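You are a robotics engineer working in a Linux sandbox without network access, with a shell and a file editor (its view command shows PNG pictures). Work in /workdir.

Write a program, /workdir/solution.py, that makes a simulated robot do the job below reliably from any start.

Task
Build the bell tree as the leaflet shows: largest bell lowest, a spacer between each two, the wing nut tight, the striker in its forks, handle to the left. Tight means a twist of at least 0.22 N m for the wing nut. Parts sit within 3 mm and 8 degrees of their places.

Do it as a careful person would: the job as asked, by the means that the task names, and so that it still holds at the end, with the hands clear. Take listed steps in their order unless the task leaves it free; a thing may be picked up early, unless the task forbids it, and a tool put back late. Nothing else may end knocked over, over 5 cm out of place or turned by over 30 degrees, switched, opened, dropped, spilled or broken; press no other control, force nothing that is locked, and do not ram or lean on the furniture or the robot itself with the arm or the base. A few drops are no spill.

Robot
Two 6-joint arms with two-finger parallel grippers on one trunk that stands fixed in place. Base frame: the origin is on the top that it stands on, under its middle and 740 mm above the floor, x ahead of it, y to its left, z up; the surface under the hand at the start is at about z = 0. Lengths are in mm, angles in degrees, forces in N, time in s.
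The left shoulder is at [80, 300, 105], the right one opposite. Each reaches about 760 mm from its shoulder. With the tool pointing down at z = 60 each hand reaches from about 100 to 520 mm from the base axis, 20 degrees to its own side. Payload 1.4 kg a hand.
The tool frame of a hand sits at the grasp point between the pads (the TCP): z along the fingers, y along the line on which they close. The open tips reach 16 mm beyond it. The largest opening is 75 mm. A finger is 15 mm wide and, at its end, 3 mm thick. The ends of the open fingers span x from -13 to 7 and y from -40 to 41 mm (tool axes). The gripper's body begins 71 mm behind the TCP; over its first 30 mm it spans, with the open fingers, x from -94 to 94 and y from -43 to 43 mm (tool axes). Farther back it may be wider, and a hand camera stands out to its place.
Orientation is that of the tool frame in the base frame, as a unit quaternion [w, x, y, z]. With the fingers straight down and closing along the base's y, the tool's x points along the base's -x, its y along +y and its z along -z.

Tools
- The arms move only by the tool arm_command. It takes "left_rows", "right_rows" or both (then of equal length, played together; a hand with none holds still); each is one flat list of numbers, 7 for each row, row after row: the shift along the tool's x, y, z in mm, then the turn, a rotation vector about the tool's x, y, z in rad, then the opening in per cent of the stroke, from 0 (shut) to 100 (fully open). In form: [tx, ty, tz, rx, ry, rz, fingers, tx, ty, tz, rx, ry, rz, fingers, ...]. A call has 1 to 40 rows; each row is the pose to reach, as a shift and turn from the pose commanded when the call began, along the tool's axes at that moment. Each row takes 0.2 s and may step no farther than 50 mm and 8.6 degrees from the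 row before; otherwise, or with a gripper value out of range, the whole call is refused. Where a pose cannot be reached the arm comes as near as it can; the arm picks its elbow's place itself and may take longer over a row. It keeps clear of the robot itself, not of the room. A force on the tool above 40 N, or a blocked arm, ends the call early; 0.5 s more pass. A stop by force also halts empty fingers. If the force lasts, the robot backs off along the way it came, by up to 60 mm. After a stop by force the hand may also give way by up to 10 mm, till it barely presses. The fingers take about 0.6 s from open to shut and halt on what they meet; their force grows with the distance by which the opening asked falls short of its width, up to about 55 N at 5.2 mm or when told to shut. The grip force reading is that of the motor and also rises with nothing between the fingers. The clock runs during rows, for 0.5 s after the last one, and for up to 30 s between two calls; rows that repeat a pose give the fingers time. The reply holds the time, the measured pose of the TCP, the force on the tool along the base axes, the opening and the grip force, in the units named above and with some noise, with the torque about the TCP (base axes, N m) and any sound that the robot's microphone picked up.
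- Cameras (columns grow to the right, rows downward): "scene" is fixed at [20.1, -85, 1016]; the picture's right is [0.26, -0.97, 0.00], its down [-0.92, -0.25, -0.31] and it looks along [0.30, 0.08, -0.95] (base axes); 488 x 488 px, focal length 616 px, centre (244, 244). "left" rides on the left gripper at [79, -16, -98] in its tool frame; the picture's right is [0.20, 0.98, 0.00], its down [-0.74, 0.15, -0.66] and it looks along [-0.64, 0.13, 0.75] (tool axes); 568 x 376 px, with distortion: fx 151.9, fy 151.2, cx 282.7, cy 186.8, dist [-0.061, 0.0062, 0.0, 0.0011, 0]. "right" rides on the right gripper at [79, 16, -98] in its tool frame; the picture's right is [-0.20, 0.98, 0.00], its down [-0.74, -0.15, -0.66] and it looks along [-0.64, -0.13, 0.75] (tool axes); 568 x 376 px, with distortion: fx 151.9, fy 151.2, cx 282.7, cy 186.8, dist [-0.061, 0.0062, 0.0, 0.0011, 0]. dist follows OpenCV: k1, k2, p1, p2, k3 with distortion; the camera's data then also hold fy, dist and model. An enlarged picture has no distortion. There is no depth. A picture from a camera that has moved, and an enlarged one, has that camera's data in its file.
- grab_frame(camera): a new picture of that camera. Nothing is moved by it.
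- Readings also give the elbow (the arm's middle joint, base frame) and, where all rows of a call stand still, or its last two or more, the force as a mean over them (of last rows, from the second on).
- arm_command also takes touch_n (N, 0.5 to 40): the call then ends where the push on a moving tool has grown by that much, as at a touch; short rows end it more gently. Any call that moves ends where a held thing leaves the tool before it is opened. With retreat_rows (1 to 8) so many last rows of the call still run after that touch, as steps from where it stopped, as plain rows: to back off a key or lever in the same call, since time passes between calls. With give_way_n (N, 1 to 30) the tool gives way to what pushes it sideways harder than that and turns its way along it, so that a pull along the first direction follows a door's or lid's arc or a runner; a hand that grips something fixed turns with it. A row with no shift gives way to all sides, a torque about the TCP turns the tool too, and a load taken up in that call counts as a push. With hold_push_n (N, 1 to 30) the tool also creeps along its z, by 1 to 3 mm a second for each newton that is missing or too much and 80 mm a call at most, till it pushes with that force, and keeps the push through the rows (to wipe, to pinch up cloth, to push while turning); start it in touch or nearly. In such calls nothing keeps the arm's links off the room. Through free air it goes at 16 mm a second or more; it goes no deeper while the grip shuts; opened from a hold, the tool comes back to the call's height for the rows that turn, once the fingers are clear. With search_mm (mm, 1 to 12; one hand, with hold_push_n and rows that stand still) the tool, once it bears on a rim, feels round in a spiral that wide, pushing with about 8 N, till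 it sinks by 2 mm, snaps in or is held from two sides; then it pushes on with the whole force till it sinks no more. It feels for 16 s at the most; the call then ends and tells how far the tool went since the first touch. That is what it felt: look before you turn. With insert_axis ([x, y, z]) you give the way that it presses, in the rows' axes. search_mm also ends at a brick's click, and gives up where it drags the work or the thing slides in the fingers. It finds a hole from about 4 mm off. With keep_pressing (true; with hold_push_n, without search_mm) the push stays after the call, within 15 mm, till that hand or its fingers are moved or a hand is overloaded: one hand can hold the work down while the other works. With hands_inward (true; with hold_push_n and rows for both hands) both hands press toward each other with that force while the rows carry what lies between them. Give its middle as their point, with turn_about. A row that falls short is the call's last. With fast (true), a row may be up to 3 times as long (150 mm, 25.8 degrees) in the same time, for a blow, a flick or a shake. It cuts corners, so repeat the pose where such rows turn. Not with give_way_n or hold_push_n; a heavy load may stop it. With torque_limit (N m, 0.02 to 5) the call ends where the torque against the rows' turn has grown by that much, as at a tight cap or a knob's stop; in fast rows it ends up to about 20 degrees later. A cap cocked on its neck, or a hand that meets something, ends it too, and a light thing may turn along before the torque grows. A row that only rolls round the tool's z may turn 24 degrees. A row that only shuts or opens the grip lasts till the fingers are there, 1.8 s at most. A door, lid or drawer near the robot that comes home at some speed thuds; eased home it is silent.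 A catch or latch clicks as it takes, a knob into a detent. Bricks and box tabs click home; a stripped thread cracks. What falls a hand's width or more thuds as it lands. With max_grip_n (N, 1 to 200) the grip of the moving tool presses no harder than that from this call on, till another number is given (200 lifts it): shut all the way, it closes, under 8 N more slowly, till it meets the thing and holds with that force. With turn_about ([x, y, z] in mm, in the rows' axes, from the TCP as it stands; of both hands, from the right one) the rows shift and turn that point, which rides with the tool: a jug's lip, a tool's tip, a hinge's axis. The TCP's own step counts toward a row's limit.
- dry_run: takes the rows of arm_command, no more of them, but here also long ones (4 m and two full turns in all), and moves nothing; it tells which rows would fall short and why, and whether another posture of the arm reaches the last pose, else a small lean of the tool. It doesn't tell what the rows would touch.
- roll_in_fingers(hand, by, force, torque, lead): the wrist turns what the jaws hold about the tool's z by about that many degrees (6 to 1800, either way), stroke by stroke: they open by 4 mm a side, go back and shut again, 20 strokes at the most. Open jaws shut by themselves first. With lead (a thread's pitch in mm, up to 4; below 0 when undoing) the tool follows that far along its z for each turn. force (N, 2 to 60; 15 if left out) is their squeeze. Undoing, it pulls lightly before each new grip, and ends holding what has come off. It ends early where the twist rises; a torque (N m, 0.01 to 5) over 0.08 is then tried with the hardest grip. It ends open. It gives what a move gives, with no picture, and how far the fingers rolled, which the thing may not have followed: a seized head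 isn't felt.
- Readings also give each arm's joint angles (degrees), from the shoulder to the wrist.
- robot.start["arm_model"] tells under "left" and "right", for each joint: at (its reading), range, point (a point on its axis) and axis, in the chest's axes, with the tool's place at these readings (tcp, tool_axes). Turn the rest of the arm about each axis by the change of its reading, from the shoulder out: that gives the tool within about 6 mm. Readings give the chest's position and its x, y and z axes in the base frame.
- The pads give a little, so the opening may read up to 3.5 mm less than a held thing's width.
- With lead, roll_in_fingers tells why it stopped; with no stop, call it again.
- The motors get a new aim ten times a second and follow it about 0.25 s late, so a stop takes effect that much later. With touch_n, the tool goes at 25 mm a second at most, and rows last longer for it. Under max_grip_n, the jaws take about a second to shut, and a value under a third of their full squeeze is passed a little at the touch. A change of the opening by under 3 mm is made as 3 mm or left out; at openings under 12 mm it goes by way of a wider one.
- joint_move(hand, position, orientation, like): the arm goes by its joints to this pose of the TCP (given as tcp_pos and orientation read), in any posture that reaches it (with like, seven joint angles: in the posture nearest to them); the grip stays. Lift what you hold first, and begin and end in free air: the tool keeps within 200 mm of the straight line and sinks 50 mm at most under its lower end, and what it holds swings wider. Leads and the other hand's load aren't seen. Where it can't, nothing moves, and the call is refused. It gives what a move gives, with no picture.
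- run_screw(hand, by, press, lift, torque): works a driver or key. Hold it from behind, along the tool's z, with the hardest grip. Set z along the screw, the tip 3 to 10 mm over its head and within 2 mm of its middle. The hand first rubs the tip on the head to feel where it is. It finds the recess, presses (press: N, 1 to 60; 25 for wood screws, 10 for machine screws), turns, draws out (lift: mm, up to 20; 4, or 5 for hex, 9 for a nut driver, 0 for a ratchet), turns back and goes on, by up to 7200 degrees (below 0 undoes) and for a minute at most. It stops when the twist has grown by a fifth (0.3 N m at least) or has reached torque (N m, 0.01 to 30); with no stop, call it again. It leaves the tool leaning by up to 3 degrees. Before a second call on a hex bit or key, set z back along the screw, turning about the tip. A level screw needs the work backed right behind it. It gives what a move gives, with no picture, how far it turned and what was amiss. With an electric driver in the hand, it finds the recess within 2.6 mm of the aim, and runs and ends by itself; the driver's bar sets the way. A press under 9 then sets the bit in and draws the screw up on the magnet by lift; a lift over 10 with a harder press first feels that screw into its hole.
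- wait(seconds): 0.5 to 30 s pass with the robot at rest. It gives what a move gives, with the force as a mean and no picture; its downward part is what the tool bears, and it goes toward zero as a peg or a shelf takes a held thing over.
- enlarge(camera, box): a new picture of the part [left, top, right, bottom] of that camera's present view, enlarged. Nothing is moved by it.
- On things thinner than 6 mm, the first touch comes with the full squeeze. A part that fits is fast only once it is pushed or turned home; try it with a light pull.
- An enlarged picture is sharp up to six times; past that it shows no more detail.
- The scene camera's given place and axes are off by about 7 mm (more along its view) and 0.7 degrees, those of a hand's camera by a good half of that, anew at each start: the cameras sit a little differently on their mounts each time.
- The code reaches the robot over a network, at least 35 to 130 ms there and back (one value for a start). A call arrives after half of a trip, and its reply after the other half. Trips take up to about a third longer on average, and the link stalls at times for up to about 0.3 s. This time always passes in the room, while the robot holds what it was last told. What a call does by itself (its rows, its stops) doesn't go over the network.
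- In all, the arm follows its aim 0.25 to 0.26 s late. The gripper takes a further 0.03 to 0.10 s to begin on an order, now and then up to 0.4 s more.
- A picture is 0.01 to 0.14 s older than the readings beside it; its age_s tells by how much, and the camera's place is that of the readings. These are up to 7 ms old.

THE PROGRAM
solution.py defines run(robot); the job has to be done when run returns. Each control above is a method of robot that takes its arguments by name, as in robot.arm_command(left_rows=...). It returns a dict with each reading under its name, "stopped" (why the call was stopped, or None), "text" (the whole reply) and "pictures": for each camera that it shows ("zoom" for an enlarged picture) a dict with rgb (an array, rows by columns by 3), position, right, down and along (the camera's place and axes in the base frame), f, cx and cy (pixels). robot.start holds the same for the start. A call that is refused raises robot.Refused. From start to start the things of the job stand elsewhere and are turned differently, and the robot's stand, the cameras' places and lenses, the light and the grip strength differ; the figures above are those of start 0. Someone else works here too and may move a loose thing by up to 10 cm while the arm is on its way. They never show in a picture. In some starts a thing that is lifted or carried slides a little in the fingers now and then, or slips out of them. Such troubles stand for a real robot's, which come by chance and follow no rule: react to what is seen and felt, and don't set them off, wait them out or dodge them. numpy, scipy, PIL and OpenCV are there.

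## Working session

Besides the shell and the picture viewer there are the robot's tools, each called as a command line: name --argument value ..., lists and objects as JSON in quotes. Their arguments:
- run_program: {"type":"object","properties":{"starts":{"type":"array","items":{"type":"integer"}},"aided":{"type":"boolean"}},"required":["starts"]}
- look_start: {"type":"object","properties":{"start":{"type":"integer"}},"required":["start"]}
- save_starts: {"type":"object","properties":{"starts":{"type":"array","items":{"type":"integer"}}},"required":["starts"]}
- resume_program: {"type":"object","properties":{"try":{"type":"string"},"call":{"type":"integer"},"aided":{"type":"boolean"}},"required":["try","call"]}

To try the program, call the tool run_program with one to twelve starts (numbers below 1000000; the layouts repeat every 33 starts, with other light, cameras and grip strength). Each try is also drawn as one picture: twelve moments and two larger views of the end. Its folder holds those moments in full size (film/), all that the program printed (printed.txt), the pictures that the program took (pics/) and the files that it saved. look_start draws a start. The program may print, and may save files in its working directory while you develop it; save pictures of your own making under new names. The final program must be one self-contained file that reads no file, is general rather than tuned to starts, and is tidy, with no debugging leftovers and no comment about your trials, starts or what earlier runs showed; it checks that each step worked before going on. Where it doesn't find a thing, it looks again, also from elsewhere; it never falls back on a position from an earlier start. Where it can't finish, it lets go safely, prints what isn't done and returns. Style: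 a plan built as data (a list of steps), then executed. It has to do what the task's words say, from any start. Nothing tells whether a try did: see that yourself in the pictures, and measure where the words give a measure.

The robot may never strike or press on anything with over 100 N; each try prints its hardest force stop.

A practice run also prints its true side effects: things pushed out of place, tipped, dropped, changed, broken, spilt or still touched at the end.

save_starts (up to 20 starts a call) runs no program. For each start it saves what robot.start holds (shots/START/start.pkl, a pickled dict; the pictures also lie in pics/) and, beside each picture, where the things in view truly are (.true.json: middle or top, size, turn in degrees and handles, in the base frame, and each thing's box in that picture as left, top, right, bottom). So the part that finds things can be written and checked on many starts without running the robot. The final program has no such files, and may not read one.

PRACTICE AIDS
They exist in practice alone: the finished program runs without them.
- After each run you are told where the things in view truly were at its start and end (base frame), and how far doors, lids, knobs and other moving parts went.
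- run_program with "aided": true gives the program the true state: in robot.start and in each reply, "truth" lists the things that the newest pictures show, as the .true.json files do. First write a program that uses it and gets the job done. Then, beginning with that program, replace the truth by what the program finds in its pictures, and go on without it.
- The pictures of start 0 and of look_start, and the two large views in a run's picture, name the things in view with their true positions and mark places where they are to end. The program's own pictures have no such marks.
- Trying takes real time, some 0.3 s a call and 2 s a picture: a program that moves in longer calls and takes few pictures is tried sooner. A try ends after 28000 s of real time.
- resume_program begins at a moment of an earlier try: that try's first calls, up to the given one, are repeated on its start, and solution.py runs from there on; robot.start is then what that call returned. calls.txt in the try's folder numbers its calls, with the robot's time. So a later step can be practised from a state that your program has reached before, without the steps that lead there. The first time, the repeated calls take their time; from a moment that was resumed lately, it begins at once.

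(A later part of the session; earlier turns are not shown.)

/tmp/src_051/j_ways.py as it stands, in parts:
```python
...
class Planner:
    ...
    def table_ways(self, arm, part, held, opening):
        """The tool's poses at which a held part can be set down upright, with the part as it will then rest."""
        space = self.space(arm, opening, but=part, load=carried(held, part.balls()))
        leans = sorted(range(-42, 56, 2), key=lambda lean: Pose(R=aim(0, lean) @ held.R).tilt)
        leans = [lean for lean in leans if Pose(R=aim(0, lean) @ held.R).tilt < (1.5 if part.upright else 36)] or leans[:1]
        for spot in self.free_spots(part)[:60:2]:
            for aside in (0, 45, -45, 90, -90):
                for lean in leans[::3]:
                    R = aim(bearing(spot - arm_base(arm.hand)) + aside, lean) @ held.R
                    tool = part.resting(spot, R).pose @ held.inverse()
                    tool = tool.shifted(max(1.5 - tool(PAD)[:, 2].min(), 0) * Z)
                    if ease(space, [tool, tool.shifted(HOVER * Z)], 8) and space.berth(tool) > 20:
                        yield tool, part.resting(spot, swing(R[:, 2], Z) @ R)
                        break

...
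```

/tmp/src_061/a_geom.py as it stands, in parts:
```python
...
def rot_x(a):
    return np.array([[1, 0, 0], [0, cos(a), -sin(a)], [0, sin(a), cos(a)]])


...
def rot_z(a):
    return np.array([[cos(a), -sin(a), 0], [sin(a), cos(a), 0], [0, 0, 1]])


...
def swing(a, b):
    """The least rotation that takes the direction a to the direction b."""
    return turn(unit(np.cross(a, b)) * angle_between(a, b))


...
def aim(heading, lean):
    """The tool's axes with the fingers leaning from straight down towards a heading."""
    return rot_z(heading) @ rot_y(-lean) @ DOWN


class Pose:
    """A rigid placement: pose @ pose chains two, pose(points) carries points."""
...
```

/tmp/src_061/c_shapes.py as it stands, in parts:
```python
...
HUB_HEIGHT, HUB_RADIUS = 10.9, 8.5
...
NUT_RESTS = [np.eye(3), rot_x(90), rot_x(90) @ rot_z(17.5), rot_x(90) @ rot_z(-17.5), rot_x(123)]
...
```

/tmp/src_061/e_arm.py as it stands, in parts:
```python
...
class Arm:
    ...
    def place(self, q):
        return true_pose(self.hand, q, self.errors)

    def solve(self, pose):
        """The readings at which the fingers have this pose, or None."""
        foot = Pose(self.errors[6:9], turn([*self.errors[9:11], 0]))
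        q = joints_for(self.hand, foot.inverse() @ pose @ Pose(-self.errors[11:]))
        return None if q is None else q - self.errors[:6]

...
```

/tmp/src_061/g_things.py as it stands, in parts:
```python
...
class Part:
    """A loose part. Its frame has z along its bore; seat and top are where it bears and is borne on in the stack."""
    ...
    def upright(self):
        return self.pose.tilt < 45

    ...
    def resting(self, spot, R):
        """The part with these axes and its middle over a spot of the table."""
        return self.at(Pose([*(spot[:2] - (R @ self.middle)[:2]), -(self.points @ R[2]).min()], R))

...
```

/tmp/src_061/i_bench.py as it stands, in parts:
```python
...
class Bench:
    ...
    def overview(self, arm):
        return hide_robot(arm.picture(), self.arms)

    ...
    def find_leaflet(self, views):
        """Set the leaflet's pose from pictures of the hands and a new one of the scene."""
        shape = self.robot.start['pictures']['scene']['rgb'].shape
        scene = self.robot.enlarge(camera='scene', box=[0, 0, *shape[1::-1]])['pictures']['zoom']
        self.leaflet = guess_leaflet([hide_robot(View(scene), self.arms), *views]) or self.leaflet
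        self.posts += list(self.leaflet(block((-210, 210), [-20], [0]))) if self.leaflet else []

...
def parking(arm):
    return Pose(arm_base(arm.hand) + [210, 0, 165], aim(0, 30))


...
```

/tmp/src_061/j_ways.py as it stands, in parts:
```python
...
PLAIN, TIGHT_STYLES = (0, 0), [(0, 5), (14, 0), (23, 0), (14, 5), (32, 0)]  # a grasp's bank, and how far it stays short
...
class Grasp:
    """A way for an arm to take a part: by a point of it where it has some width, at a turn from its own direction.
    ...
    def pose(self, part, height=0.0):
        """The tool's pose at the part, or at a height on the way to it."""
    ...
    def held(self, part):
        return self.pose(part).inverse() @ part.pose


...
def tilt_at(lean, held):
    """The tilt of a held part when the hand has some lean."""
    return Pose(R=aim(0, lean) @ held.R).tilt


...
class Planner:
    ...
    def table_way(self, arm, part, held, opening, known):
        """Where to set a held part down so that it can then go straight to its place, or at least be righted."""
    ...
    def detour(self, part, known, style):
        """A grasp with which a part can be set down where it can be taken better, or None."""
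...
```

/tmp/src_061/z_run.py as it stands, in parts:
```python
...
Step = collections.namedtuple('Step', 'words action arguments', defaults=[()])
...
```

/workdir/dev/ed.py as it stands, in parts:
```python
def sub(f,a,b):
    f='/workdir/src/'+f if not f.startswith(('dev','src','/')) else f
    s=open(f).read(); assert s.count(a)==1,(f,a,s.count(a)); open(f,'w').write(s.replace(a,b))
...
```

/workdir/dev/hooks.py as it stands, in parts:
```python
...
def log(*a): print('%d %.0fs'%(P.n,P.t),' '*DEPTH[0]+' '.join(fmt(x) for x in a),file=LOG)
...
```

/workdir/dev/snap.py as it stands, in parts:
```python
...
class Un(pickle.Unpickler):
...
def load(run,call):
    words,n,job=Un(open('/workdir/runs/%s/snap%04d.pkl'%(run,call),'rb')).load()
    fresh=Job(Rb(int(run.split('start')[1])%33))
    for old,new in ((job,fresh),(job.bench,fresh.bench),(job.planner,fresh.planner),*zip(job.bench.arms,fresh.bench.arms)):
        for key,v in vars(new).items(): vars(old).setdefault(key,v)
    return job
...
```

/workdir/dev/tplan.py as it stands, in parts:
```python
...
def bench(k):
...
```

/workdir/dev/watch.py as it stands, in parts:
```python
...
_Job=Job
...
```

```bash
cd /workdir/runs/061_start330/pics; python3 /workdir/dev/mont.py /tmp/m.png 4 0.6 769_zoom.png 772_zoom.png 776_zoom.png 779_zoom.png 780_zoom.png 783_zoom.png 785_zoom.png 793_zoom.png 810_zoom.png 812_zoom.png 817_zoom.png 833_zoom.png 837_zoom.png 843_zoom.png 864_zoom.png 876_zoom.png; cat 793_zoom.json; cd /workdir; cat src/g_things.py; cat src/j_ways.py
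```

```text
{"position": [329.9, -138.6, 37.3], "right": [-0.7534, -0.5244, -0.3967], "down": [-0.3482, -0.1937, 0.9172], "along": [-0.5579, 0.8291, -0.0367], "f": 894.3, "cx": 321.9, "cy": 355.6, "age_s": 0.054}# ---------------------------------------------------------------- the things of the job

class Part:
    """A loose part. Its frame has z along its bore; seat and top are where it bears and is borne on in the stack."""

    def __init__(self, kind, pose, width=0):
        self.kind, self.pose, self.width = kind, pose, width
        if kind == 'bell':
            self.shape, self.top = bell_shape(width), bell_height(width)
            self.seat, self.neck = self.top - BELL_BORE_LENGTH, self.top - BOSS_HEIGHT
        elif kind == 'spacer':
            self.shape, self.seat, self.neck, self.top = spacer_shape(), 0.0, 0.0, SPACER_HEIGHT
        elif kind == 'nut':
            self.shape, self.seat, self.neck, self.top = nut_shape(), 0.0, 1.0, HUB_HEIGHT
        else:
            self.shape, self.seat, self.neck, self.top = striker_shape(), 0.0, 0.0, 0.0
        self.points = np.vstack([piece.points for piece in self.shape])

    def __str__(self):
        return f'{self.width} mm bell' if self.kind == 'bell' else self.kind

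    @property
    def middle(self):
        return (self.points.min(0) + self.points.max(0)) / 2

    @property
    def upright(self):
        return self.pose.tilt < 45

    def world(self):
        return self.pose(self.points)

    def at(self, pose):
        moved = copy.copy(self)
        moved.pose = pose
        return moved

    def resting(self, spot, R):
        """The part with these axes and its middle over a spot of the table."""
        return self.at(Pose([*(spot[:2] - (R @ self.middle)[:2]), -(self.points @ R[2]).min()], R))

    def restings(self, spot, along=None):
        """The ways in which the part may lie at a spot; a striker lies along a direction, if that is known."""
        if self.kind == 'striker':
            axes = [rot_z(yaw) for yaw in (range(0, 360, 30) if along is None else (along, along + 180))]
        else:
            axes = [np.eye(3)] + [rot_z(yaw) @ rot_x(90) for yaw in range(0, 180, 30) if self.kind == 'spacer']
        return [self.resting(spot, R) for R in axes]

    def solids(self):
        if self.kind == 'bell' and self.pose.tilt < 10:
            foot, r = self.pose.p[2], self.width / 2
            rings = ((r, 0.45 * self.neck), (0.85 * r, 0.75 * self.neck), (0.6 * r, self.neck - 1), (BOSS_RADIUS, self.top))
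            return [solid(self.pose, (0, 0), height=(foot, foot + top), radius=radius) for radius, top in rings]
        world = self.world()
        middle, sides, yaw = cv2.minAreaRect(np.float32(world[:, :2]))
        return [solid(Pose([*middle, 0], rot_z(yaw)), (0, 0), np.array(sides) / 2, (world[:, 2].min(), world[:, 2].max()))]

    def balls(self):
        """Balls in its own frame that cover it."""
        if self.kind == 'bell':
            ring = lathe([(self.width / 2 - 9, 8)], 12)
            return np.vstack([np.c_[ring, np.full(len(ring), 10.0)], [(0, 0, self.top - 10, 14)]])
        if self.kind == 'striker':
            return np.array([(x, 0, 0, 9 if x < -40 or x > 75 else 5) for x in np.linspace(-81, 81, 15)])
        return np.array([(0, 0, self.top / 2, 10.5)] + [(x, 0, 15, 7) for x in (-15, 15) if self.kind == 'nut'])


class Stand:
    """The stand. Its pose is level; as it was last seen, it is tilted by the errors of the arm that saw it."""

    def __init__(self, pose):
        self.pose, self.seen, self.stack = pose, pose, []

    def note(self, seen):
        self.pose, self.seen = Pose([*seen.p[:2], 0], rot_z(seen.yaw)), seen
        return seen

    def level(self, count=None):
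        """The height on which the next part will bear, or the one after so many."""
        return SLEEVE_TOP + sum(part.top - part.seat for part in self.stack[:count])

    def place_for(self, part, count=None):
        """A part's pose in the stand's frame as the next in the stack, or after so many."""
        return Pose(ROD + Z * (self.level(count) - part.seat))

    def shape(self):
        pieces = stand_shape(self.level())
        for count, part in enumerate(self.stack):
            place = self.place_for(part, count)
            pieces += [Piece(place(piece.points), 'any', 3 + count, 0.6)
                       for piece in part.shape if piece.layer == 0]
        return pieces

    def solids(self, rod=True):
        """The stand's bodies; without the rod, only the parts that stand out from it are among them."""
        solids = [solid(self.pose, (0, 0), PLATE[:2], (0, PLATE[2])),
                  *(solid(self.pose, (x, FORK_Y), (4, 9), (0, FORK_TOP)) for x in (-FORK_X, FORK_X))]
        for count, part in enumerate(self.stack):
            part.pose = self.pose @ self.place_for(part, count)
            solids += part.solids()[:None if rod else 2] if part.kind == 'bell' else []
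        return solids + rod * [solid(self.pose, ROD[:2], height=(0, self.level()), radius=BOSS_RADIUS),
                               solid(self.pose, ROD[:2], height=(0, ROD_TOP), radius=4)]


LEAFLET_SLOPE = 0.57
LEAFLET_CORNERS = np.vstack([block((-210, 210), (0, 193), [0]), block((-210, 210), [151], [265])])


def leaflet_solids(pose):
    """The leaflet's easel as steps; its frame lies under the middle of its front edge, with y to the back."""
    fronts = np.arange(0, 265, 53) * LEAFLET_SLOPE
    return [solid(pose, (0, (front + 200) / 2), (220, (200 - front) / 2), (0, front / LEAFLET_SLOPE + 56))
            for front in fronts]
# ---------------------------------------------------------------- ways to take a part and to bring it somewhere

HOVER = 45.0
WIDE = 62.0
PLAIN, TIGHT_STYLES = (0, 0), [(0, 5), (14, 0), (23, 0), (14, 5), (32, 0)]  # a grasp's bank, and how far it stays short
NUT_START = 174.0
STRIKER_PLACE = np.array([-7.5, FORK_Y, FORK_FLOOR + 3])
PAD = np.array([(x, 0, z) for z in np.arange(-8, 16.1, 0.5) for x in np.linspace(5, -6.1 - 0.89 * (16 - z), 24)])


def pinch(point, depth, heading, lean):
    """The tool's pose with a point between the middles of the pads, and their lowest corner depth mm under it."""
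    R = aim(heading, lean)
    pad = PAD @ R.T
    chord = pad[np.abs(pad[:, 2] - pad[:, 2].min() - depth) < 0.5]
    return Pose(point - (chord.min(0) + chord.max(0)) / 2, R)


def heading_of(tool):
    return bearing(tool.R[:, 1]) - 90


class Grasp:
    """A way for an arm to take a part: by a point of it where it has some width, at a turn from its own direction.

    In a tight place the hand is banked to one side or stays a little short of the point, and comes along its fingers.
    Such a grasp, like that by the tips of the nut's wings, is only good enough to move the part to a better place.
    """

    def __init__(self, arm, point, depth, width, turned, lean, bank, short):
        self.arm, self.point, self.depth, self.width = arm, point, depth, width
        self.turned, self.lean, self.bank, self.short = turned, lean, bank, short
        self.opening = width + (12 if bank else 19)
        self.good = width < 40 and not bank and not short

    def pose(self, part, height=0.0):
        """The tool's pose at the part, or at a height on the way to it."""
        heading = self.turned + (part.pose.yaw if part.upright else bearing(part.pose.R[:, 2]))
        forward = rot_z(heading) @ X
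        point = part.pose(self.point) + self.short * forward
        tool = pinch(point, self.depth, heading, self.lean).turned(turn(self.bank * forward), point)
        way_up = -tool.R[:, 2] if self.bank or self.short else Z
        return tool.shifted(0.4 * self.width * abs(sin(self.bank)) * Z + height * way_up)

    def held(self, part):
        return self.pose(part).inverse() @ part.pose


def all_grasps(arm, part, bank, short):
    turns, leans = (0, 180), (-34, -24, -12, 0, 15, 25, 30, 35, 40, 45, 50, 55)
    if part.kind == 'striker':
        holds, leans = [(x * X, 5.5, 15 if x < -45 else 5) for x in (-76, -58, 0, 15, 62)], (-25, -10, 5, 20, 35)
    elif not part.upright:
        above = part.pose(16.5 * Z)[2] - part.world()[:, 2].min()
        holds, leans = [(16.5 * Z, above - 1, 42) if part.kind == 'nut' else (5 * Z, 5, 19)], (-40, -32, -15, 15, 34, 42)
    elif part.kind == 'nut':
        holds = [(5.5 * Z, 3.5, 2 * HUB_RADIUS)]
    else:
        holds, turns = [((part.neck + 4.5) * Z, 3, 2 * SPACER_RADIUS)], range(0, 360, 10)
    leans = [lean for lean in leans if not short or part.upright and lean < 0]
    return [Grasp(arm, *hold, *angles, short) for hold in holds for angles in itertools.product(turns, leans, {bank, -bank})]


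def on_rod(stand, part, held, heading, height):
    """The tool's pose, at a heading, with the part that it holds round the rod and its seat at a height."""
    tool = Pose(ROD + Z * (height - part.seat)) @ held.inverse()
    return stand @ tool.turned(rot_z(heading - stand.yaw - heading_of(tool)), ROD)


def in_forks(stand, held, roll, above=0.0):
    return stand @ Pose(STRIKER_PLACE + above * Z, rot_x(roll)) @ held.inverse()


def tilt_at(lean, held):
    """The tilt of a held part when the hand has some lean."""
    return Pose(R=aim(0, lean) @ held.R).tilt


def ease(space, poses, least=5.0):
    """How well an arm can take some poses, by the room and by the joints' freedom; None where it cannot."""
    room, spare = 14.0, 18.0
    for pose in poses:
        room = min(room, space.room_at(pose, 2.5 if space.arm.part else 5))
        if room < least:
            return None
        spare = min(spare, joint_room(space.arm.solve(pose)))
    return room + 0.5 * spare


def best_of(choices):
    """The best of some (merit, choice), leaving out those without a merit; (None, None) if none is left."""
    return max((pair for pair in choices if pair[0] is not None), key=lambda pair: pair[0], default=(None, None))


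def longest_run(values, good):
    runs = [list(run) for passes, run in itertools.groupby(values, good) if passes]
    return max(runs, key=len, default=[])


class Planner:
    """Chooses grasps and places by the room that the arms have. Nothing moves here."""

    def __init__(self, bench):
        self.bench = bench
        self.failures = []

    def space(self, arm, opening, **options):
        """An arm's room. A hand that already holds a part may use up the allowance for its sitting askew."""
        space = self.bench.space(arm, opening, other=parked(self.bench.other(arm)), **options)
        space.hand[:, 3] -= 3 * bool(arm.part)
        return space

    def headings(self, arm, step):
        outward = bearing(self.bench.stand.pose(ROD) - arm_base(arm.hand))
        return outward + step * np.arange(-(100 // step), 100 // step + 1)

    def failed_at(self, pose):
        """How often something has failed with the hand at about this pose."""
        return sum(np.exp(-(pose_gap(pose, failure) / 30) ** 2) for failure in self.failures)

    def grasps(self, part, style=PLAIN):
        """The grasps for which there is room and that have not failed twice, with their merits, the best first."""
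        found, others, spaces = [], np.array(self.bench.solids(but=part)), {}
        for grasp in (grasp for arm in self.bench.workers() for grasp in all_grasps(arm, part, *style)):
            arm, pose, hover = grasp.arm, grasp.pose(part), grasp.pose(part, HOVER)
            if (arm, grasp.opening) not in spaces:
                spaces[arm, grasp.opening] = self.space(arm, grasp.opening, but=part)
            space = spaces[arm, grasp.opening]
            merit = ease(space, [pose, hover, grasp.pose(part, HOVER / 2)])
            failed = merit and self.failed_at(pose)
            if merit and failed < 1.5:
                sight = np.linspace(hover(arm.mount.p), part.pose(grasp.point), 9)
                merit += min(gaps_to(others, sight).min(), 8) + min(space.berth(pose), space.berth(hover), 20) - 20
                merit -= max(size(pose.p - arm_base(arm.hand)) - 450, 0) / 50 + 8 * failed
                found.append((merit, grasp))
        return sorted(found, key=lambda pair: -pair[0])

    def accepted(self, grasp, part, margin=4.0):
        """Whether the arm will go to a grasp, with a margin; it is asked where the hand comes near the robot itself."""
        arm, berth = grasp.arm, self.space(grasp.arm, grasp.opening).berth
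        for pose in (grasp.pose(part, height) for height in (-margin / 2, HOVER / 2, HOVER)):
            inward = unit(np.array([berth(pose.shifted(-axis)) - berth(pose.shifted(axis)) for axis in (X, Y, Z)]))
            if berth(pose) < 30 and arm.refuses(pose.shifted(margin * inward), is_parked(self.bench.other(arm))):
                return False
        return True

    def rod_way(self, arm, part, held, opening):
        """The merit and (heading, drop) of the best way to let a held part down the rod."""
        stand = self.bench.stand
        tight, roomy = self.space(arm, opening - 19, but=part), self.space(arm, opening, but=part, rod=False)

        def poses(heading, drop):
            heights = stand.level() + drop, ROD_TOP + part.seat + 22, (stand.level() + ROD_TOP) / 2
            return [on_rod(stand.pose, part, held, heading, height) for height in heights]

        headings = self.headings(arm, 10)
        for drop in (3, 6, 10, 15, 20, 26, 32, 39, 46):
            merit, heading = best_of((ease(roomy, poses(heading, drop)), heading) for heading in headings
                                     if tight.room_at(poses(heading, drop)[0], 1) > 4.5)
            if merit is not None:
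                return merit - 0.3 * drop, (heading, drop)
        return None, None

    def nut_way(self, arm, part, held, opening):
        """The merit and (first heading, last heading) of the best way to start a held nut on the thread."""
        space, stand = self.space(arm, opening, but=part, rod=False), self.bench.stand.pose
        arc = longest_run(self.headings(arm, 10), lambda heading: ease(
            space, [on_rod(stand, part, held, heading, height) for height in (NUT_START - 8, ROD_TOP + 22)]))
        return (min(len(arc), 11) * 2.0, (arc[-1], max(arc[0], arc[-1] - 120))) if len(arc) > 5 else (None, None)

    def fork_way(self, arm, part, held, opening):
        """The merit and the roll of the best way to lay the held striker in its forks, if it can be with an edge up."""
        space, stand = self.space(arm, opening - 9, but=part), self.bench.stand.pose
        heights = 0, 20, HOVER + (0 if arm.part else 8)
        ways = [(ease(space, [in_forks(stand, held, roll, above) for above in heights]), roll)
                for roll in range(-50, 51, 10)]
        return best_of((merit and merit - 15 * (abs(roll) != 30), roll) for merit, roll in ways)

    def sliding_way(self, part):
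        """The best grasp at the striker that lies in its forks, and the hand's roll for it; or None."""
        ways = [(grasp, *self.fork_way(arm, part, grasp.held(part.at(Pose())), grasp.opening))
                for arm in self.bench.workers() for grasp in all_grasps(arm, part, *PLAIN)]
        return best_of((merit and merit + (grasp.width > 10), (grasp, roll)) for grasp, merit, roll in ways)[1]

    def way(self, arm, part, held, opening):
        return {'nut': self.nut_way, 'striker': self.fork_way}.get(part.kind, self.rod_way)(arm, part, held, opening)

    def direct(self, part, known):
        """The merit and the best grasp with which a part can go straight to its place; known keeps the ways."""
        choices = []
        for merit, grasp in self.grasps(part) if part.upright else []:
            key = grasp.arm, grasp.lean, grasp.point[0], grasp.turned * (part.kind == 'striker')
            if key not in known:
                known[key] = self.way(grasp.arm, part, grasp.held(part), grasp.opening)[0]
            choices += [(merit + known[key], grasp)] if known[key] else []
        choices.sort(key=lambda choice: -choice[0])
        return next((choice for choice in choices if self.accepted(choice[1], part)), (None, None))

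    def free_spots(self, part):
        """Free spots of the table, those first that are handy to the arm that is nearest to the stand."""
        bench = self.bench
        spots = block(np.arange(180, 620, 30), np.arange(-480, 481, 30), [10])
        room = gaps_to(np.array(bench.solids(but=part) + ROBOT_SOLIDS), spots).min(1) - max(part.width, 40) / 2
        foot = min((arm_base(arm.hand) for arm in bench.workers()), key=lambda foot: size(foot - bench.stand.pose(ROD)))
        merit = (np.minimum(room, 50) - np.abs(np.linalg.norm((spots - foot)[:, :2], axis=1) - 330) / 3
                 - np.linalg.norm(spots - part.pose.p, axis=1) / 10)
        usable = (room > 18) & (inside_by(bench.fence(), spots[:, :2]) > 135)
        return spots[usable][np.argsort(-merit[usable])]

    def table_ways(self, arm, part, held, opening):
        """The tool's poses at which a held part can be set down, with the part as it will then rest.

        A part that lay on its side is laid down so again if the hand cannot lean far enough to right it.
        """
        space, spots = self.space(arm, opening, but=part, load=carried(held, part.balls())), self.free_spots(part)[:60:2]
        for tilt, slack in [(0, 0)] if part.upright else [(0, 27), (86, 8)]:
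            leans = sorted(range(-42, 56, 2), key=lambda lean: abs(tilt_at(lean, held) - tilt))
            leans = [lean for lean in leans if abs(tilt_at(lean, held) - tilt) < slack][::2] if slack else leans[:1]
            for spot, aside in itertools.product(spots, (0, 45, -45, 90, -90)):
                for lean in leans:
                    R = aim(bearing(spot - arm_base(arm.hand)) + aside, lean) @ held.R
                    tool = part.resting(spot, R).pose @ held.inverse()
                    tool = tool.shifted(max(1.5 - tool(PAD)[:, 2].min(), 0) * Z)
                    roomy = ease(space, [tool, tool.shifted(HOVER * Z)], 8) and space.berth(tool) > 20
                    if roomy and self.failed_at(tool) < 0.2:
                        yield tool, part.resting(spot, R if tilt else swing(R[:, 2], Z) @ R)
                        break

    def can_right(self, part):
        return any(abs(grasp.lean) > 30 for _, grasp in self.grasps(part))

    def table_way(self, arm, part, held, opening, known):
        """Where to set a held part down so that it can then go straight to its place, or at least be righted."""
        for tool, resting in itertools.islice(self.table_ways(arm, part, held, opening), 25):
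            with self.bench.supposing(arm, part, resting.pose):
                handy = self.direct(part, known)[1] if part.upright else self.can_right(part)
            if handy:
                return tool, resting
        return None

    def detour(self, part, known, style):
        """A grasp with which a part can be set down where it can be taken better, or None."""
        tried, choices = set(), self.grasps(part, style)
        if not part.upright:
            choices.sort(key=lambda choice: min(tilt_at(lean, choice[1].held(part)) for lean in (-42, 46)) - choice[0])
        for _, grasp in choices:
            sided = part.kind == 'striker' or not part.upright
            key = grasp.arm, grasp.lean, grasp.bank, grasp.point[0], grasp.turned * sided
            if key not in tried and len(tried) < 12 and self.accepted(grasp, part):
                tried.add(key)
                if self.table_way(grasp.arm, part, grasp.held(part), grasp.opening, known):
                    return grasp
        return None

    def drag_way(self, part):
        """An arm, its pose with a fingertip in the bore of a far part, and a shift that draws the part nearer; or None.

        The hand lies low and is rolled, which lifts its camera off the table.
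        """
        ways, bore, others = [], part.pose(part.top * Z), np.array(self.bench.solids(but=part))
        least = min(max(part.width, 20) / 2 + 4, gaps_to(others, part.pose(10 * Z)).min() - 1)
        for arm in self.bench.workers():
            space, outward = self.space(arm, WIDE, but=part), bearing(bore - arm_base(arm.hand))
            for aside, lean, roll in itertools.product(range(-30, 31, 10), range(50, 81, 5), (-80, -65, -45, 45, 65, 80)):
                R, along = aim(outward + aside, lean) @ rot_z(roll), rot_z(outward + aside) @ X
                corners = np.vstack([finger_section(WIDE, side, TIP[2]) for side in (1, -1)]) @ R.T
                tool = Pose(bore + 3 * along - corners[corners[:, 2].argmin()], R)
                shifts = np.outer(range(-10, -91, -10), along)
                free = np.cumprod(gaps_to(others, part.pose(10 * Z) + shifts).min(1) > least).sum()
                if free > 2:
                    shift = shifts[free - 1]
                    merit = ease(space, [tool.shifted(by) for by in (15 * Z, -8 * Z, shift - 8 * Z)], 4)
                    ways.append((merit and merit + 2 * free - lean / 2 - 8 * self.failed_at(tool), (arm, tool, shift)))
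        return best_of(ways)[1]

    def turning_way(self, part):
        """The arm, its lean and its range of headings that give the longest strokes at the nut."""
        ways, nut = [], self.bench.stand.pose(ROD + Z * (THREAD_FOOT + 8))
        for arm, lean in itertools.product(self.bench.workers(), (25, 30, 35, 40, 45, 50)):
            space = self.space(arm, WIDE, but=part, rod=False)
            arc = longest_run(self.headings(arm, 4), lambda heading: ease(
                space, [pinch(nut + Z * rise, 5, heading, lean) for rise in (0, 8)], 8))
            if arc:
                ways.append((min(arc[-1] - arc[0], 116) - abs(lean - 30) / 4, (arm, lean, arc[0], arc[-1])))
        return best_of(ways)[1]
```

View /tmp/m.png

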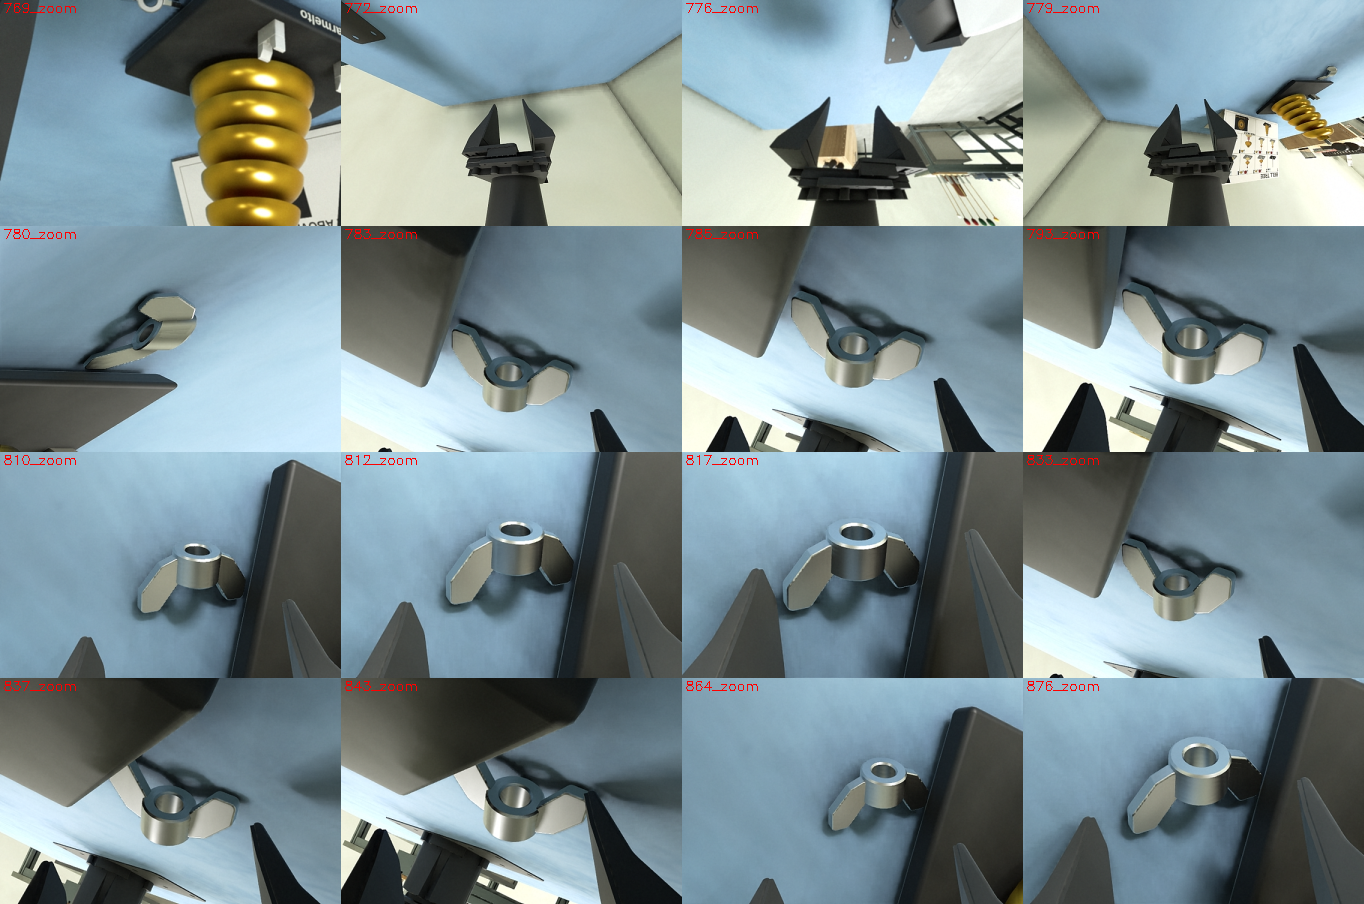

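```bash
cd /workdir; grep -n "def nut_shape" -A16 src/c_shapes.py; grep -n "^HUB\|^PLATE\|^ROD\b" src/*.py; grep -n "def guess_nut" -A40 src/h_find.py; grep -n "def tilt" -A3 src/a_geom.py; cat dev/snap.py; sed -n 80,120p dev/watch.py; cat dev/hooks.py; ls runs/060_start297 | grep snap | tr '\n' ' '; grep -n STEP runs/060_start297/log.txt | tail -6
```

```text
76:def nut_shape():
77-    """The wing nut, with the origin under the middle of its hub and the wings along x."""
78-    def wing(side, corners, faces):
79-        return np.array([(side * x, 1.85 * y, z) for x, z in corners for y in faces])
80-
81-    outline = [(7, 0.9), (14.2, 4.2), (21, 13.3), (21, 20), (20, 21), (14.2, 21), (7, 10.8)]
82-    pieces = [Body(lathe(chamfered(HUB_RADIUS, 0, HUB_HEIGHT, 0.6)), 'any')]
83-    pieces += [Body(wing(side, outline, (-1, 1)), 'any') for side in (1, -1)]
84-    for side in (1, -1):
85-        pieces.append(Piece(wing(side, outline[-2:], (-1, 1)), 'any', 1, facing=unit([-side, 0, 0.7])))
86-        pieces += [Piece(wing(side, outline, [y]), 'any', 1, facing=y * Y) for y in (1, -1)]
87-    return pieces + [mouth(HUB_RADIUS, HUB_HEIGHT - 0.5, 'any'), mouth(4.4, HUB_HEIGHT, 'any'), mouth(4.2, 0, 'any', -Z)]
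88-
89-
90-def striker_shape():
91-    """The striker, with the origin at the middle of its axis, x towards its head and a flat side down."""
92-    def bar(profile, count):
src/c_shapes.py:50:HUB_HEIGHT, HUB_RADIUS = 10.9, 8.5
src/c_shapes.py:51:PLATE, PLATE_FOOT, FLANGE_TOP = np.array([85.3, 68.5, 17.0]), 3.2, 21.0
src/c_shapes.py:52:ROD = np.array([0.0, 13.5, 0.0])
105:def guess_nut(view, spot, doubt):
106-    """The nut near a spot, upright and on its side, by its upper faces, which mirror the ceiling."""
107-    def mirrored(points):
108-        return np.vstack([points, np.array(points) * [-1, 1, 1]])
109-
110-    ridge = np.array([(10, 0, 15), (13, 0, 19.3), (16, 0, 21), (19, 0, 21)])
111-    upright = (lathe([(6.2, HUB_HEIGHT)], 10), mirrored(ridge),
112-               np.vstack([mirrored(ridge + 5 * Y), mirrored(ridge - 5 * Y), block((-4, 4), (-11, 11), [HUB_HEIGHT])]))
113-    on_wing = [(12, 7), (13, 13), (18, 14), (16, 19), (19, 19)]
114-    off_wing = [(8, 19), (12, 24), (18, 24), (24, 20), (24, 13), (19, 7), (14, 1)]
115-    lying = (block((-3, 0, 3), [8], (2, 6, 10)), *(mirrored([(x, 1.7, z) for x, z in side]) for side in (on_wing, off_wing)))
116-    steel = [evidence(view, np.where(surfaces(view)['steel'], 1, -1))]
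117-    guesses, reach = [], np.arange(-doubt, doubt + 1, 2.0)
118-    for R in NUT_RESTS:
119-        nut = Part('nut', Pose()).resting(np.zeros(3), R)
120-        (hub, wings, around), period = (upright, 180) if nut.upright else (lying, 360)
121-        pose, score = search([(nut.pose(hub), 0.4, steel), (nut.pose(wings), 0.6, steel), (nut.pose(around), -0.6, steel)],
122-                             spot[0] + reach, spot[1] + reach, np.arange(0, period, 10))
123-        guesses += [nut.at(pose @ nut.pose)] * bool(score > 0.5)
124-    return guesses
125-
126-
127-def blobs(mask):
128-    """The middle, length, width and direction of each patch of a map, in cells."""
129-    for contour in cv2.findContours(np.uint8(mask), cv2.RETR_EXTERNAL, cv2.CHAIN_APPROX_SIMPLE)[0]:
130-        middle, (a, b), angle = cv2.minAreaRect(contour)
131-        yield np.array(middle), max(a, b) + 1, min(a, b) + 1, angle + 90 * (b > a)
132-
133-
134-def guess_parts(view, kind):
135-    """For each patch that may be a part of some kind, the ways in which it may lie there."""
136-    seen, cell = surfaces(view), 2.0
137-    corner = view.pose.p[:2] - 560
138-    plane = np.stack(np.meshgrid(*[np.arange(0, 1120, cell)] * 2), -1) + corner
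139-    points = np.dstack([plane, np.full(plane.shape[:2], 7.0)])
140-    pixels = view.project(points)
141-    known = view.shown(pixels) & (view.depth(points) > 30) & (plane[..., 0] > 30)
142-    known &= np.linalg.norm(plane - view.pose.p[:2], axis=2) < min(560, 2.2 * view.pose.p[2])
143-    wanted = {'bell': seen['gold'], 'spacer': seen['red'], 'striker': ~seen['table'], 'nut': ~seen['table'] | seen['speck']}
144-    mask = np.uint8((sample(np.float32(wanted[kind]), pixels) > 0.4) & known)
145-    mask = cv2.morphologyEx(mask, cv2.MORPH_CLOSE, np.ones((5, 5)))
111:    def tilt(self):
112-        return angle_between(self.R[:, 2], Z)
113-
114-
import sys; sys.path.insert(0,'/workdir/dev')
from why import *
import lib
class Un(pickle.Unpickler):
    def persistent_load(s,i): return None if i=='P' else getattr(lib,i)
def load(run,call):
    words,n,job=Un(open('/workdir/runs/%s/snap%04d.pkl'%(run,call),'rb')).load()
    fresh=Job(Rb(int(run.split('start')[1])%33))
    for old,new in ((job,fresh),(job.bench,fresh.bench),(job.planner,fresh.planner),*zip(job.bench.arms,fresh.bench.arms)):
        for key,v in vars(new).items(): vars(old).setdefault(key,v)
    return job
def whyq(sp,q,floor=LOOSE_HEIGHT):
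    links, hand = link_balls(sp.arm, q), carried(sp.arm.place(q), sp.hand)
    balls = np.vstack([hand, links[3:]]); outer = np.vstack([hand, links[-2:]])
    g=gaps_to(sp.solids, balls[:, :3]) - balls[:, 3:]; i,j=np.unravel_index(g.argmin(),g.shape)
    s=np.linalg.norm(hand[:,None,:3]-links[:5,:3],axis=2)-hand[:,3:]-links[:5,3]
    r=min((g.min(),'solid',(int(i),np.round(sp.solids[j,:3]))),(ball_gap(balls, sp.other),'other',None),(s.min(),'self',divmod(int(s.argmin()),5)),((balls[:, 2] - balls[:, 3]).min()-floor,'floor',None),((inside_by(sp.fence, outer[:, :2]) - outer[:, 3]).min(),'fence',None),(sp.berth(sp.arm.place(q))+12,'berth',None),key=lambda t:t[0])
    return (round(float(r[0]),1),)+r[1:]+(round(joint_room(q),1),)
        except Exception:
            import traceback; log('BUG'); LOG.write(traceback.format_exc()); traceback.print_exc(); raise
    r=_carry(job,Step(step.words,action,step.arguments))
    if not r: log('GAVE UP')
    return r
SKIP=[]
_Job=Job
def new_job(robot):
    if 'scene' in robot.start.get('pictures',{}): return _Job(robot)
    path=open('/workdir/dev/resume.txt').read().strip()
    words,P.n,job=Un(open(path,'rb')).load(); SKIP.append(words)
    k=int(path.split('start')[1].split('/')[0])%33
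    robot.start=pickle.load(open(f'/workdir/shots/{k}/start.pkl','rb'))
    fresh=_Job(robot)
    for p in job.bench.parts+job.bench.fitted: vars(p).update(vars(Part(p.kind,p.pose,p.width)))
    for a in job.bench.arms:
        if a.grasp: vars(a.grasp).setdefault('short',0); vars(a.grasp).setdefault('good',True)
    for old,new in ((job,fresh),(job.bench,fresh.bench),(job.planner,fresh.planner),*zip(job.bench.arms,fresh.bench.arms)):
        for key,v in vars(new).items(): vars(old).setdefault(key,v)
    return job
_send=Arm.send
def send(s,commands,*a,**k):
    r=_send(s,commands,*a,**k)
    if not r and 'torque grew' not in s.reply['stopped']:
        log('  AT',s.pose,'q',s.q,'F',np.array(s.reply[s.hand+'_ft_force']),'op',s.opening)
        with open('stops.txt','a') as f: print(P.n,s.reply['text'],np.array(commands),file=f)
    return r
Arm.send=send
class Proxy:
    def __init__(s,r): s._r=r; s.n=0; s.t=0; s.start=r.start; s.Refused=r.Refused; s.truth={}
    def __getattr__(s,name):
        f=getattr(s._r,name)
        def g(**k):
            out=f(**k); s.n+=1; s.t=out.get('t',s.t) or s.t
            if out.get('stopped'): log('STOP',out['stopped'][:110])
            for l in out['text'].split('\n')*(name!='dry_run'):
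                if any(w in l.lower() for w in ('sound','thud','crack','click','short','could not','cannot')) and not l.startswith('stopped'): log('TEXT',l[:50],l[50:130])
            if out.get('truth'): s.truth=out['truth']
            return out
        return g
P=None; NPIC=[0]; DEPTH=[0]
LOG=open('log.txt','w',buffering=1)
def log(*a): print('%d %.0fs'%(P.n,P.t),' '*DEPTH[0]+' '.join(fmt(x) for x in a),file=LOG)
def fmt(x):
    if isinstance(x,Pose): return '<%s y%.0f t%.0f>'%(x.p,x.yaw,x.tilt)
    if isinstance(x,Part): return '%s%s'%(x,fmt(x.pose))
    if isinstance(x,Arm): return x.hand
    if isinstance(x,Fit): return 'fit%s %.2f/%d'%(fmt(x.pose),x.support,x.count)
    if isinstance(x,float): return '%.2f'%x
    if isinstance(x,(list,tuple)): return '['+' '.join(fmt(y) for y in x[:4])+('..' if len(x)>4 else '')+']'
    if isinstance(x,View): return 'view'
    return str(x)[:90]
def draw(view,pieces,pose,im=None):
    if im is None:
        im=view.rgb[:,:,::-1].copy(); im[view.hidden>0]=im[view.hidden>0]*0.8+[50,0,50]; im=im.clip(0,255).astype(np.uint8).copy()
    for piece,_,u,n in trace(view,pieces,pose):
        off,st=edge_offsets(view,piece.edge,u,n,2)
        for a,o,t in zip(u,off,st): cv2.circle(im,tuple(int(round(v)) for v in a),1,(0,255,0) if t>.03 and abs(o)<1.2 else (0,0,255),-1)
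    return im
FITS=[]
_fit_outline=fit_outline
def fit_outline(views,pieces,*a,**k):
    f=_fit_outline(views,pieces,*a,**k)
    if not hasattr(views[0],'coarse'): FITS.append((views,pieces,f))
    return f
_shrunk=View.shrunk
def shrunk(s,f):
    v=_shrunk(s,f); v.coarse=True; return v
View.shrunk=shrunk
def flush(tag):
    by={}
    for views,pieces,f in FITS:
        for v in views:
            v=getattr(v,'parent',v); key=(id(v),pieces[0].edge,len(pieces[0].points)//50)
            if key not in by or f.support*min(f.count,25)+.5*(len(pieces)-len(by[key][1]))>=by[key][2].support*min(by[key][2].count,25)-.3: by[key]=(v,pieces,f)
    ims={}
    for (i,_,_),(v,pieces,f) in by.items():
        first=i not in ims; ims[i]=draw(v,pieces,f.pose,ims.get(i)); cv2.putText(ims[i],'%.2f/%d'%(f.support,f.count),(5,370-(0 if first else 16)),0,.5,(0,0,255))
    for im in ims.values(): NPIC[0]+=1; cv2.imwrite('d%04d_%03d_%s.jpg'%(P.n,NPIC[0],tag),im)
    out=['%.2f/%d'%(f.support,f.count) for v,p,f in by.values()]; FITS.clear(); return ' '.join(out)
def watch(owner,name,enter=False,args=True):
    f=getattr(owner,name,None) if owner else globals().get(name)
    if f is None: return
    def g(*a,**k):
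        t=time.process_time(); shown=[x for x in a[1 if owner else 0:] if not isinstance(x,Bench)] if args else []
        if enter: log('>',name,*shown)
        DEPTH[0]+=1
        try: r=f(*a,**k)
        except Trouble as e: DEPTH[0]-=1; log('TROUBLE in',name,e,flush(name)); raise
        DEPTH[0]-=1; dt=time.process_time()-t
        if not enter or r is not None or FITS: log(name,*([] if enter else shown),'->',r,flush(name),'cpu %.0f'%dt if dt>2 else '')
        return r
    if owner: setattr(owner,name,g)
    else: globals()[name]=g
exec(open('/workdir/dev/watch.py').read())
_run=run
def run(robot):
    global P
    P=Proxy(robot); t=time.process_time()
    try: _run(P)
    except SystemExit: pass
    finally: log('END cpu %.0f'%(time.process_time()-t))
snap0000.pkl snap0008.pkl snap0014.pkl snap0042.pkl snap0062.pkl snap0130.pkl snap0272.pkl snap0334.pkl snap0376.pkl snap0436.pkl snap0480.pkl snap0550.pkl snap0604.pkl snap0677.pkl snap0750.pkl snap0797.pkl snap0886.pkl snap1186.pkl snap1318.pkl snap1326.pkl 512:750 924s STEP put the 56 mm bell on the rod
545:797 984s STEP start the wing nut on the thread
596:886 1097s STEP turn the wing nut tight
873:1186 1702s STEP lay the striker in its forks
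951:1318 1920s STEP slide the striker to the middle
958:1326 1938s STEP take the hands away
```

```bash
cd /workdir; grep -n "NUT_RESTS =" -A2 src/*.py; cat > /tmp/e62.py <<'E'
import sys; sys.path.insert(0,'dev')
from ed import sub
f='src/j_ways.py'
sub(f,'''    Such a grasp, like that by the tips of the nut's wings, is only good enough to move the part to a better place.
    """

    def __init__(self, arm, point, depth, width, turned, lean, bank, short):
        self.arm, self.point, self.depth, self.width = arm, point, depth, width
        self.turned, self.lean, self.bank, self.short = turned, lean, bank, short
        self.opening = width + (12 if bank else 19)
        self.good = width < 40 and not bank and not short
''','''    Such a grasp, like any at a nut that lies on its side, is only good enough to move the part to a better place.
    """

    def __init__(self, arm, point, depth, width, turned, lean, bank, short):
        self.arm, self.point, self.depth, self.width = arm, point, depth, width
        self.turned, self.lean, self.bank, self.short = turned, lean, bank, short
        self.opening = width + (12 if bank else 19)
        self.by_faces = width == HUB_HEIGHT
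        self.good = width < 40 and not (bank or short or self.by_faces)
''')
sub(f,'''    return [Grasp(arm, *hold, *angles, short) for hold in holds for angles in itertools.product(turns, leans, {bank, -bank})]
''','''    grasps = [Grasp(arm, *hold, *angles, short) for hold in holds for angles in itertools.product(turns, leans, {bank, -bank})]
    if part.kind == 'nut' and not part.upright and (bank, short) == PLAIN:
        grasps += [Grasp(arm, HUB_HEIGHT / 2 * Z, 1, HUB_HEIGHT, *angles, *PLAIN)
                   for angles in itertools.product((90, -90), (-24, -12, 0, 15, 30))]
    return grasps
''')
E
python3 /tmp/e62.py; cat > dev/extra.py <<'E'

def new_job(robot):
    words,_,old=Un(open('/workdir/runs/060_start297/snap0797.pkl','rb')).load()
    start=dict(robot.start); start['pictures']={c:robot.grab_frame(camera=c)['pictures'][c] for c in ('left','right','scene')}
    robot.start=start
    job=_Job(robot); b=job.bench
    b.stand=old.bench.stand; b.stand.pose=b.stand.seen=Pose([368,7,0],rot_z(-159)); b.fitted=old.bench.fitted
    b.table=old.bench.table; b.posts=old.bench.posts; b.leaflet=old.bench.leaflet
    log('old leaflet',b.leaflet)
    return job
def make_plan(job):
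    b=job.bench
    return [Step('raise',b.raise_hands),Step('leaflet',lambda: b.find_leaflet([b.overview(a) for a in b.arms])),Step('learn',b.calibrate_arms),Step('start the wing nut on the thread',job.start_nut)]
E
cat > /tmp/q.py <<'E'
import sys; sys.path.insert(0,'/workdir/dev')
from snap import *
for R in NUT_RESTS:
    n=Part('nut',Pose()).resting(np.zeros(3),R); print(n.pose.tilt,n.pose(5.45*Z),n.pose(16.5*Z),n.pose(0*Z),n.pose(10.9*Z))
job=load('060_start297',797); b=job.bench; print(b.stand.pose.p,b.stand.pose.yaw,b.leaflet.p,b.leaflet.yaw)
E
dev/build.sh; cat dev/lib.py | head -20; python3 /tmp/q.py
```

```text
src/c_shapes.py:56:NUT_RESTS = [np.eye(3), rot_x(90), rot_x(90) @ rot_z(17.5), rot_x(90) @ rot_z(-17.5), rot_x(123)]
src/c_shapes.py-57-
src/c_shapes.py-58-
2718 lines
import glob,sys,pickle,json
sys.path.insert(0,'/workdir/dev')
for _f in sorted(glob.glob('/workdir/src/*.py')): exec(compile(open(_f).read(),_f,'exec'))
from mont import mont
np.set_printoptions(precision=2,suppress=True,linewidth=170)
def draw(view,pieces,pose,s=2,im=None,col=(0,0,255),crop=False):
    if im is None:
        im=view.rgb[:,:,::-1].copy(); im[view.hidden>0]=im[view.hidden>0]*0.8+[50,0,50]
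        im=cv2.resize(im.clip(0,255).astype(np.uint8),None,fx=s,fy=s,interpolation=cv2.INTER_CUBIC)
    allp=[]
    for piece,P,u,n in trace(view,pieces,pose):
        off,st=edge_offsets(view,piece.edge,u,n,2); allp.append(u)
        for a,o,t in zip(u,off,st): cv2.circle(im,tuple(int(v) for v in (a+.5)*s),1,(0,255,0) if t>.03 and abs(o)<1.2 else col,-1)
    if crop and allp:
        u=np.vstack(allp)*s; a=np.maximum(u.min(0)-20,0).astype(int); b=(u.max(0)+20).astype(int); im=im[a[1]:b[1],a[0]:b[0]]
    return im
0.0 [0.   0.   5.45] [ 0.   0.  16.5] [0. 0. 0.] [ 0.   0.  10.9]
90.0 [0.   5.05 8.5 ] [ 0.  -6.   8.5] [ 0.  10.5  8.5] [ 0.  -0.4  8.5]
90.0 [0.   5.05 8.49] [ 0.   -6.    8.49] [ 0.   10.5   8.49] [ 0.   -0.4   8.49]
90.0 [0.   5.05 8.49] [ 0.   -6.    8.49] [ 0.   10.5   8.49] [ 0.   -0.4   8.49]
123.00000000000001 [ 0.    4.24 10.02] [ 0.   -5.03  4.  ] [ 0.    8.81 12.99] [ 0.   -0.34  7.05]
[371.48   6.72   0.  ] -159.62236087925132 [492.5  32.5   0. ] -90.0
```

```bash
cd /workdir; cp /tmp/src_061/j_ways.py src/j_ways.py; cat > /tmp/e62.py <<'E'
import sys; sys.path.insert(0,'dev')
from ed import sub
f='src/j_ways.py'
sub(f,'''    Such a grasp, like that by the tips of the nut's wings, is only good enough to move the part to a better place.
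    """

    def __init__(self, arm, point, depth, width, turned, lean, bank, short):
''','''    Such a grasp, like any at a nut that lies on its side, is only good enough to move the part to a better place.
    """

    def __init__(self, arm, point, depth, width, turned, lean, bank, short, good=True):
''')
sub(f,'self.good = width < 40 and not bank and not short','self.good = good and not bank and not short')
sub(f,'''    turns, leans = (0, 180), (-34, -24, -12, 0, 15, 25, 30, 35, 40, 45, 50, 55)
''','''    """An arm's grasps at a part. A nut on its side is taken by the tips of its wings or by the faces of its hub."""
    turns, leans = (0, 180), (-34, -24, -12, 0, 15, 25, 30, 35, 40, 45, 50, 55)
    lying_nut = part.kind == 'nut' and not part.upright
''')
sub(f,"[(16.5 * Z, above - 1, 42) if part.kind == 'nut' else","[(16.5 * Z, above - 1, 42) if lying_nut else")
sub(f,'''    return [Grasp(arm, *hold, *angles, short) for hold in holds for angles in itertools.product(turns, leans, {bank, -bank})]
''','''    ways = list(itertools.product(holds, turns, leans, {bank, -bank}))
    if lying_nut and (bank, short) == PLAIN:
        ways += itertools.product([(HUB_HEIGHT / 2 * Z, 5.5, 17)], (90, -90), (-24, -12, 0, 15, 30), [0])
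    return [Grasp(arm, *hold, *angles, short, not lying_nut) for hold, *angles in ways]
''')
sub(f,'''def ease(space''','''def setting_leans(part, held):
    """Groups of leans at which the hand can set a held part down, each with whether the part will then be upright.

    A part that lay on its side is laid down so again if no lean rights it, as none does when it is held by its faces.
    """
    def nearest(tilt, slack=180):
        misses = sorted((abs(tilt_at(lean, held) - tilt), lean) for lean in leans)
        return [lean for miss, lean in misses if miss < slack][::2]

    leans = range(-42, 56, 2)
    if part.upright:
        return [(nearest(0)[:1], True)]
    if abs(held.R[1, 2]) > 0.7:
        return [([max(leans, key=lambda lean: (aim(0, lean) @ held.R)[2] @ part.pose.R[2])], False)]
    return [(nearest(0, 27), True), (nearest(86, 8), False)]


def ease(space''')
sub(f,'''as it will then rest.

        A part that lay on its side is laid down so again if the hand cannot lean far enough to right it.
        """
''','''as it will then rest."""
''')
sub(f,'''        for tilt, slack in [(0, 0)] if part.upright else [(0, 27), (86, 8)]:
            leans = sorted(range(-42, 56, 2), key=lambda lean: abs(tilt_at(lean, held) - tilt))
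            leans = [lean for lean in leans if abs(tilt_at(lean, held) - tilt) < slack][::2] if slack else leans[:1]
''','''        for leans, upright in setting_leans(part, held):
''')
sub(f,'R if tilt else swing(R[:, 2], Z) @ R)','swing(R[:, 2], Z) @ R if upright else R)')
E
python3 /tmp/e62.py; dev/build.sh x; cat > /tmp/q.py <<'E'
import sys; sys.path.insert(0,'/workdir/dev')
from snap import *
job=load('060_start297',797); b=job.bench
for a in b.arms: a.q=a.solve(parking(a)); a.refuses=lambda *k:False
b.stand.pose=Pose([368,7,0],rot_z(-159))
nut=next(p for p in b.parts if p.kind=='nut')
for R in (rot_x(123),rot_x(90)):
  for yaw in (21,201):
    nut.pose=nut.resting(np.array([368,7,0])+rot_z(-159)@[85.3+22,-40,0],rot_z(yaw)@R).pose
    g=job.planner.detour(nut,{},PLAIN)
    print(nut.pose.p,nut.pose.tilt,g and (g.arm.hand,g.width,g.turned,g.lean,g.good))
    if g:
        tool,rest=job.planner.table_way(g.arm,nut,g.held(nut),g.opening,{}); print('  ',tool.p,g.pose(nut).p,rest.pose.p,rest.pose.tilt,rest.pose.R[2],nut.pose.R[2])
E
timeout 100 python3 /tmp/q.py
```

```text
2743 lines
[250.34  14.11  12.99] 123.00000000000001 ('left', 17, 90, 30, False)
   [181.39   7.93  20.88] [245.58   7.39  20.88] [188.18   3.27  12.99] 123.00000000000001 [-0.    0.84 -0.54] [ 0.    0.84 -0.54]
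[256.65  -2.33  12.99] 123.00000000000001 ('right', 17, -90, 30, False)
   [181.39  -7.93  20.88] [248.61  -0.52  20.88] [188.18  -3.27  12.99] 123.00000000000001 [ 0.    0.84 -0.54] [ 0.    0.84 -0.54]
[249.73  15.69   8.5 ] 90.0 ('left', 17, -90, 0, False)
   [174.2    0.91  19.  ] [254.48  11.68  19.  ] [170.25  -3.9    8.5 ] 90.0 [0. 1. 0.] [0. 1. 0.]
[257.25  -3.91   8.5 ] 90.0 ('left', 17, 90, 0, False)
   [183.58   4.66  19.  ] [258.1    2.25  19.  ] [189.75   3.9    8.5 ] 90.0 [0. 1. 0.] [0. 1. 0.]
```

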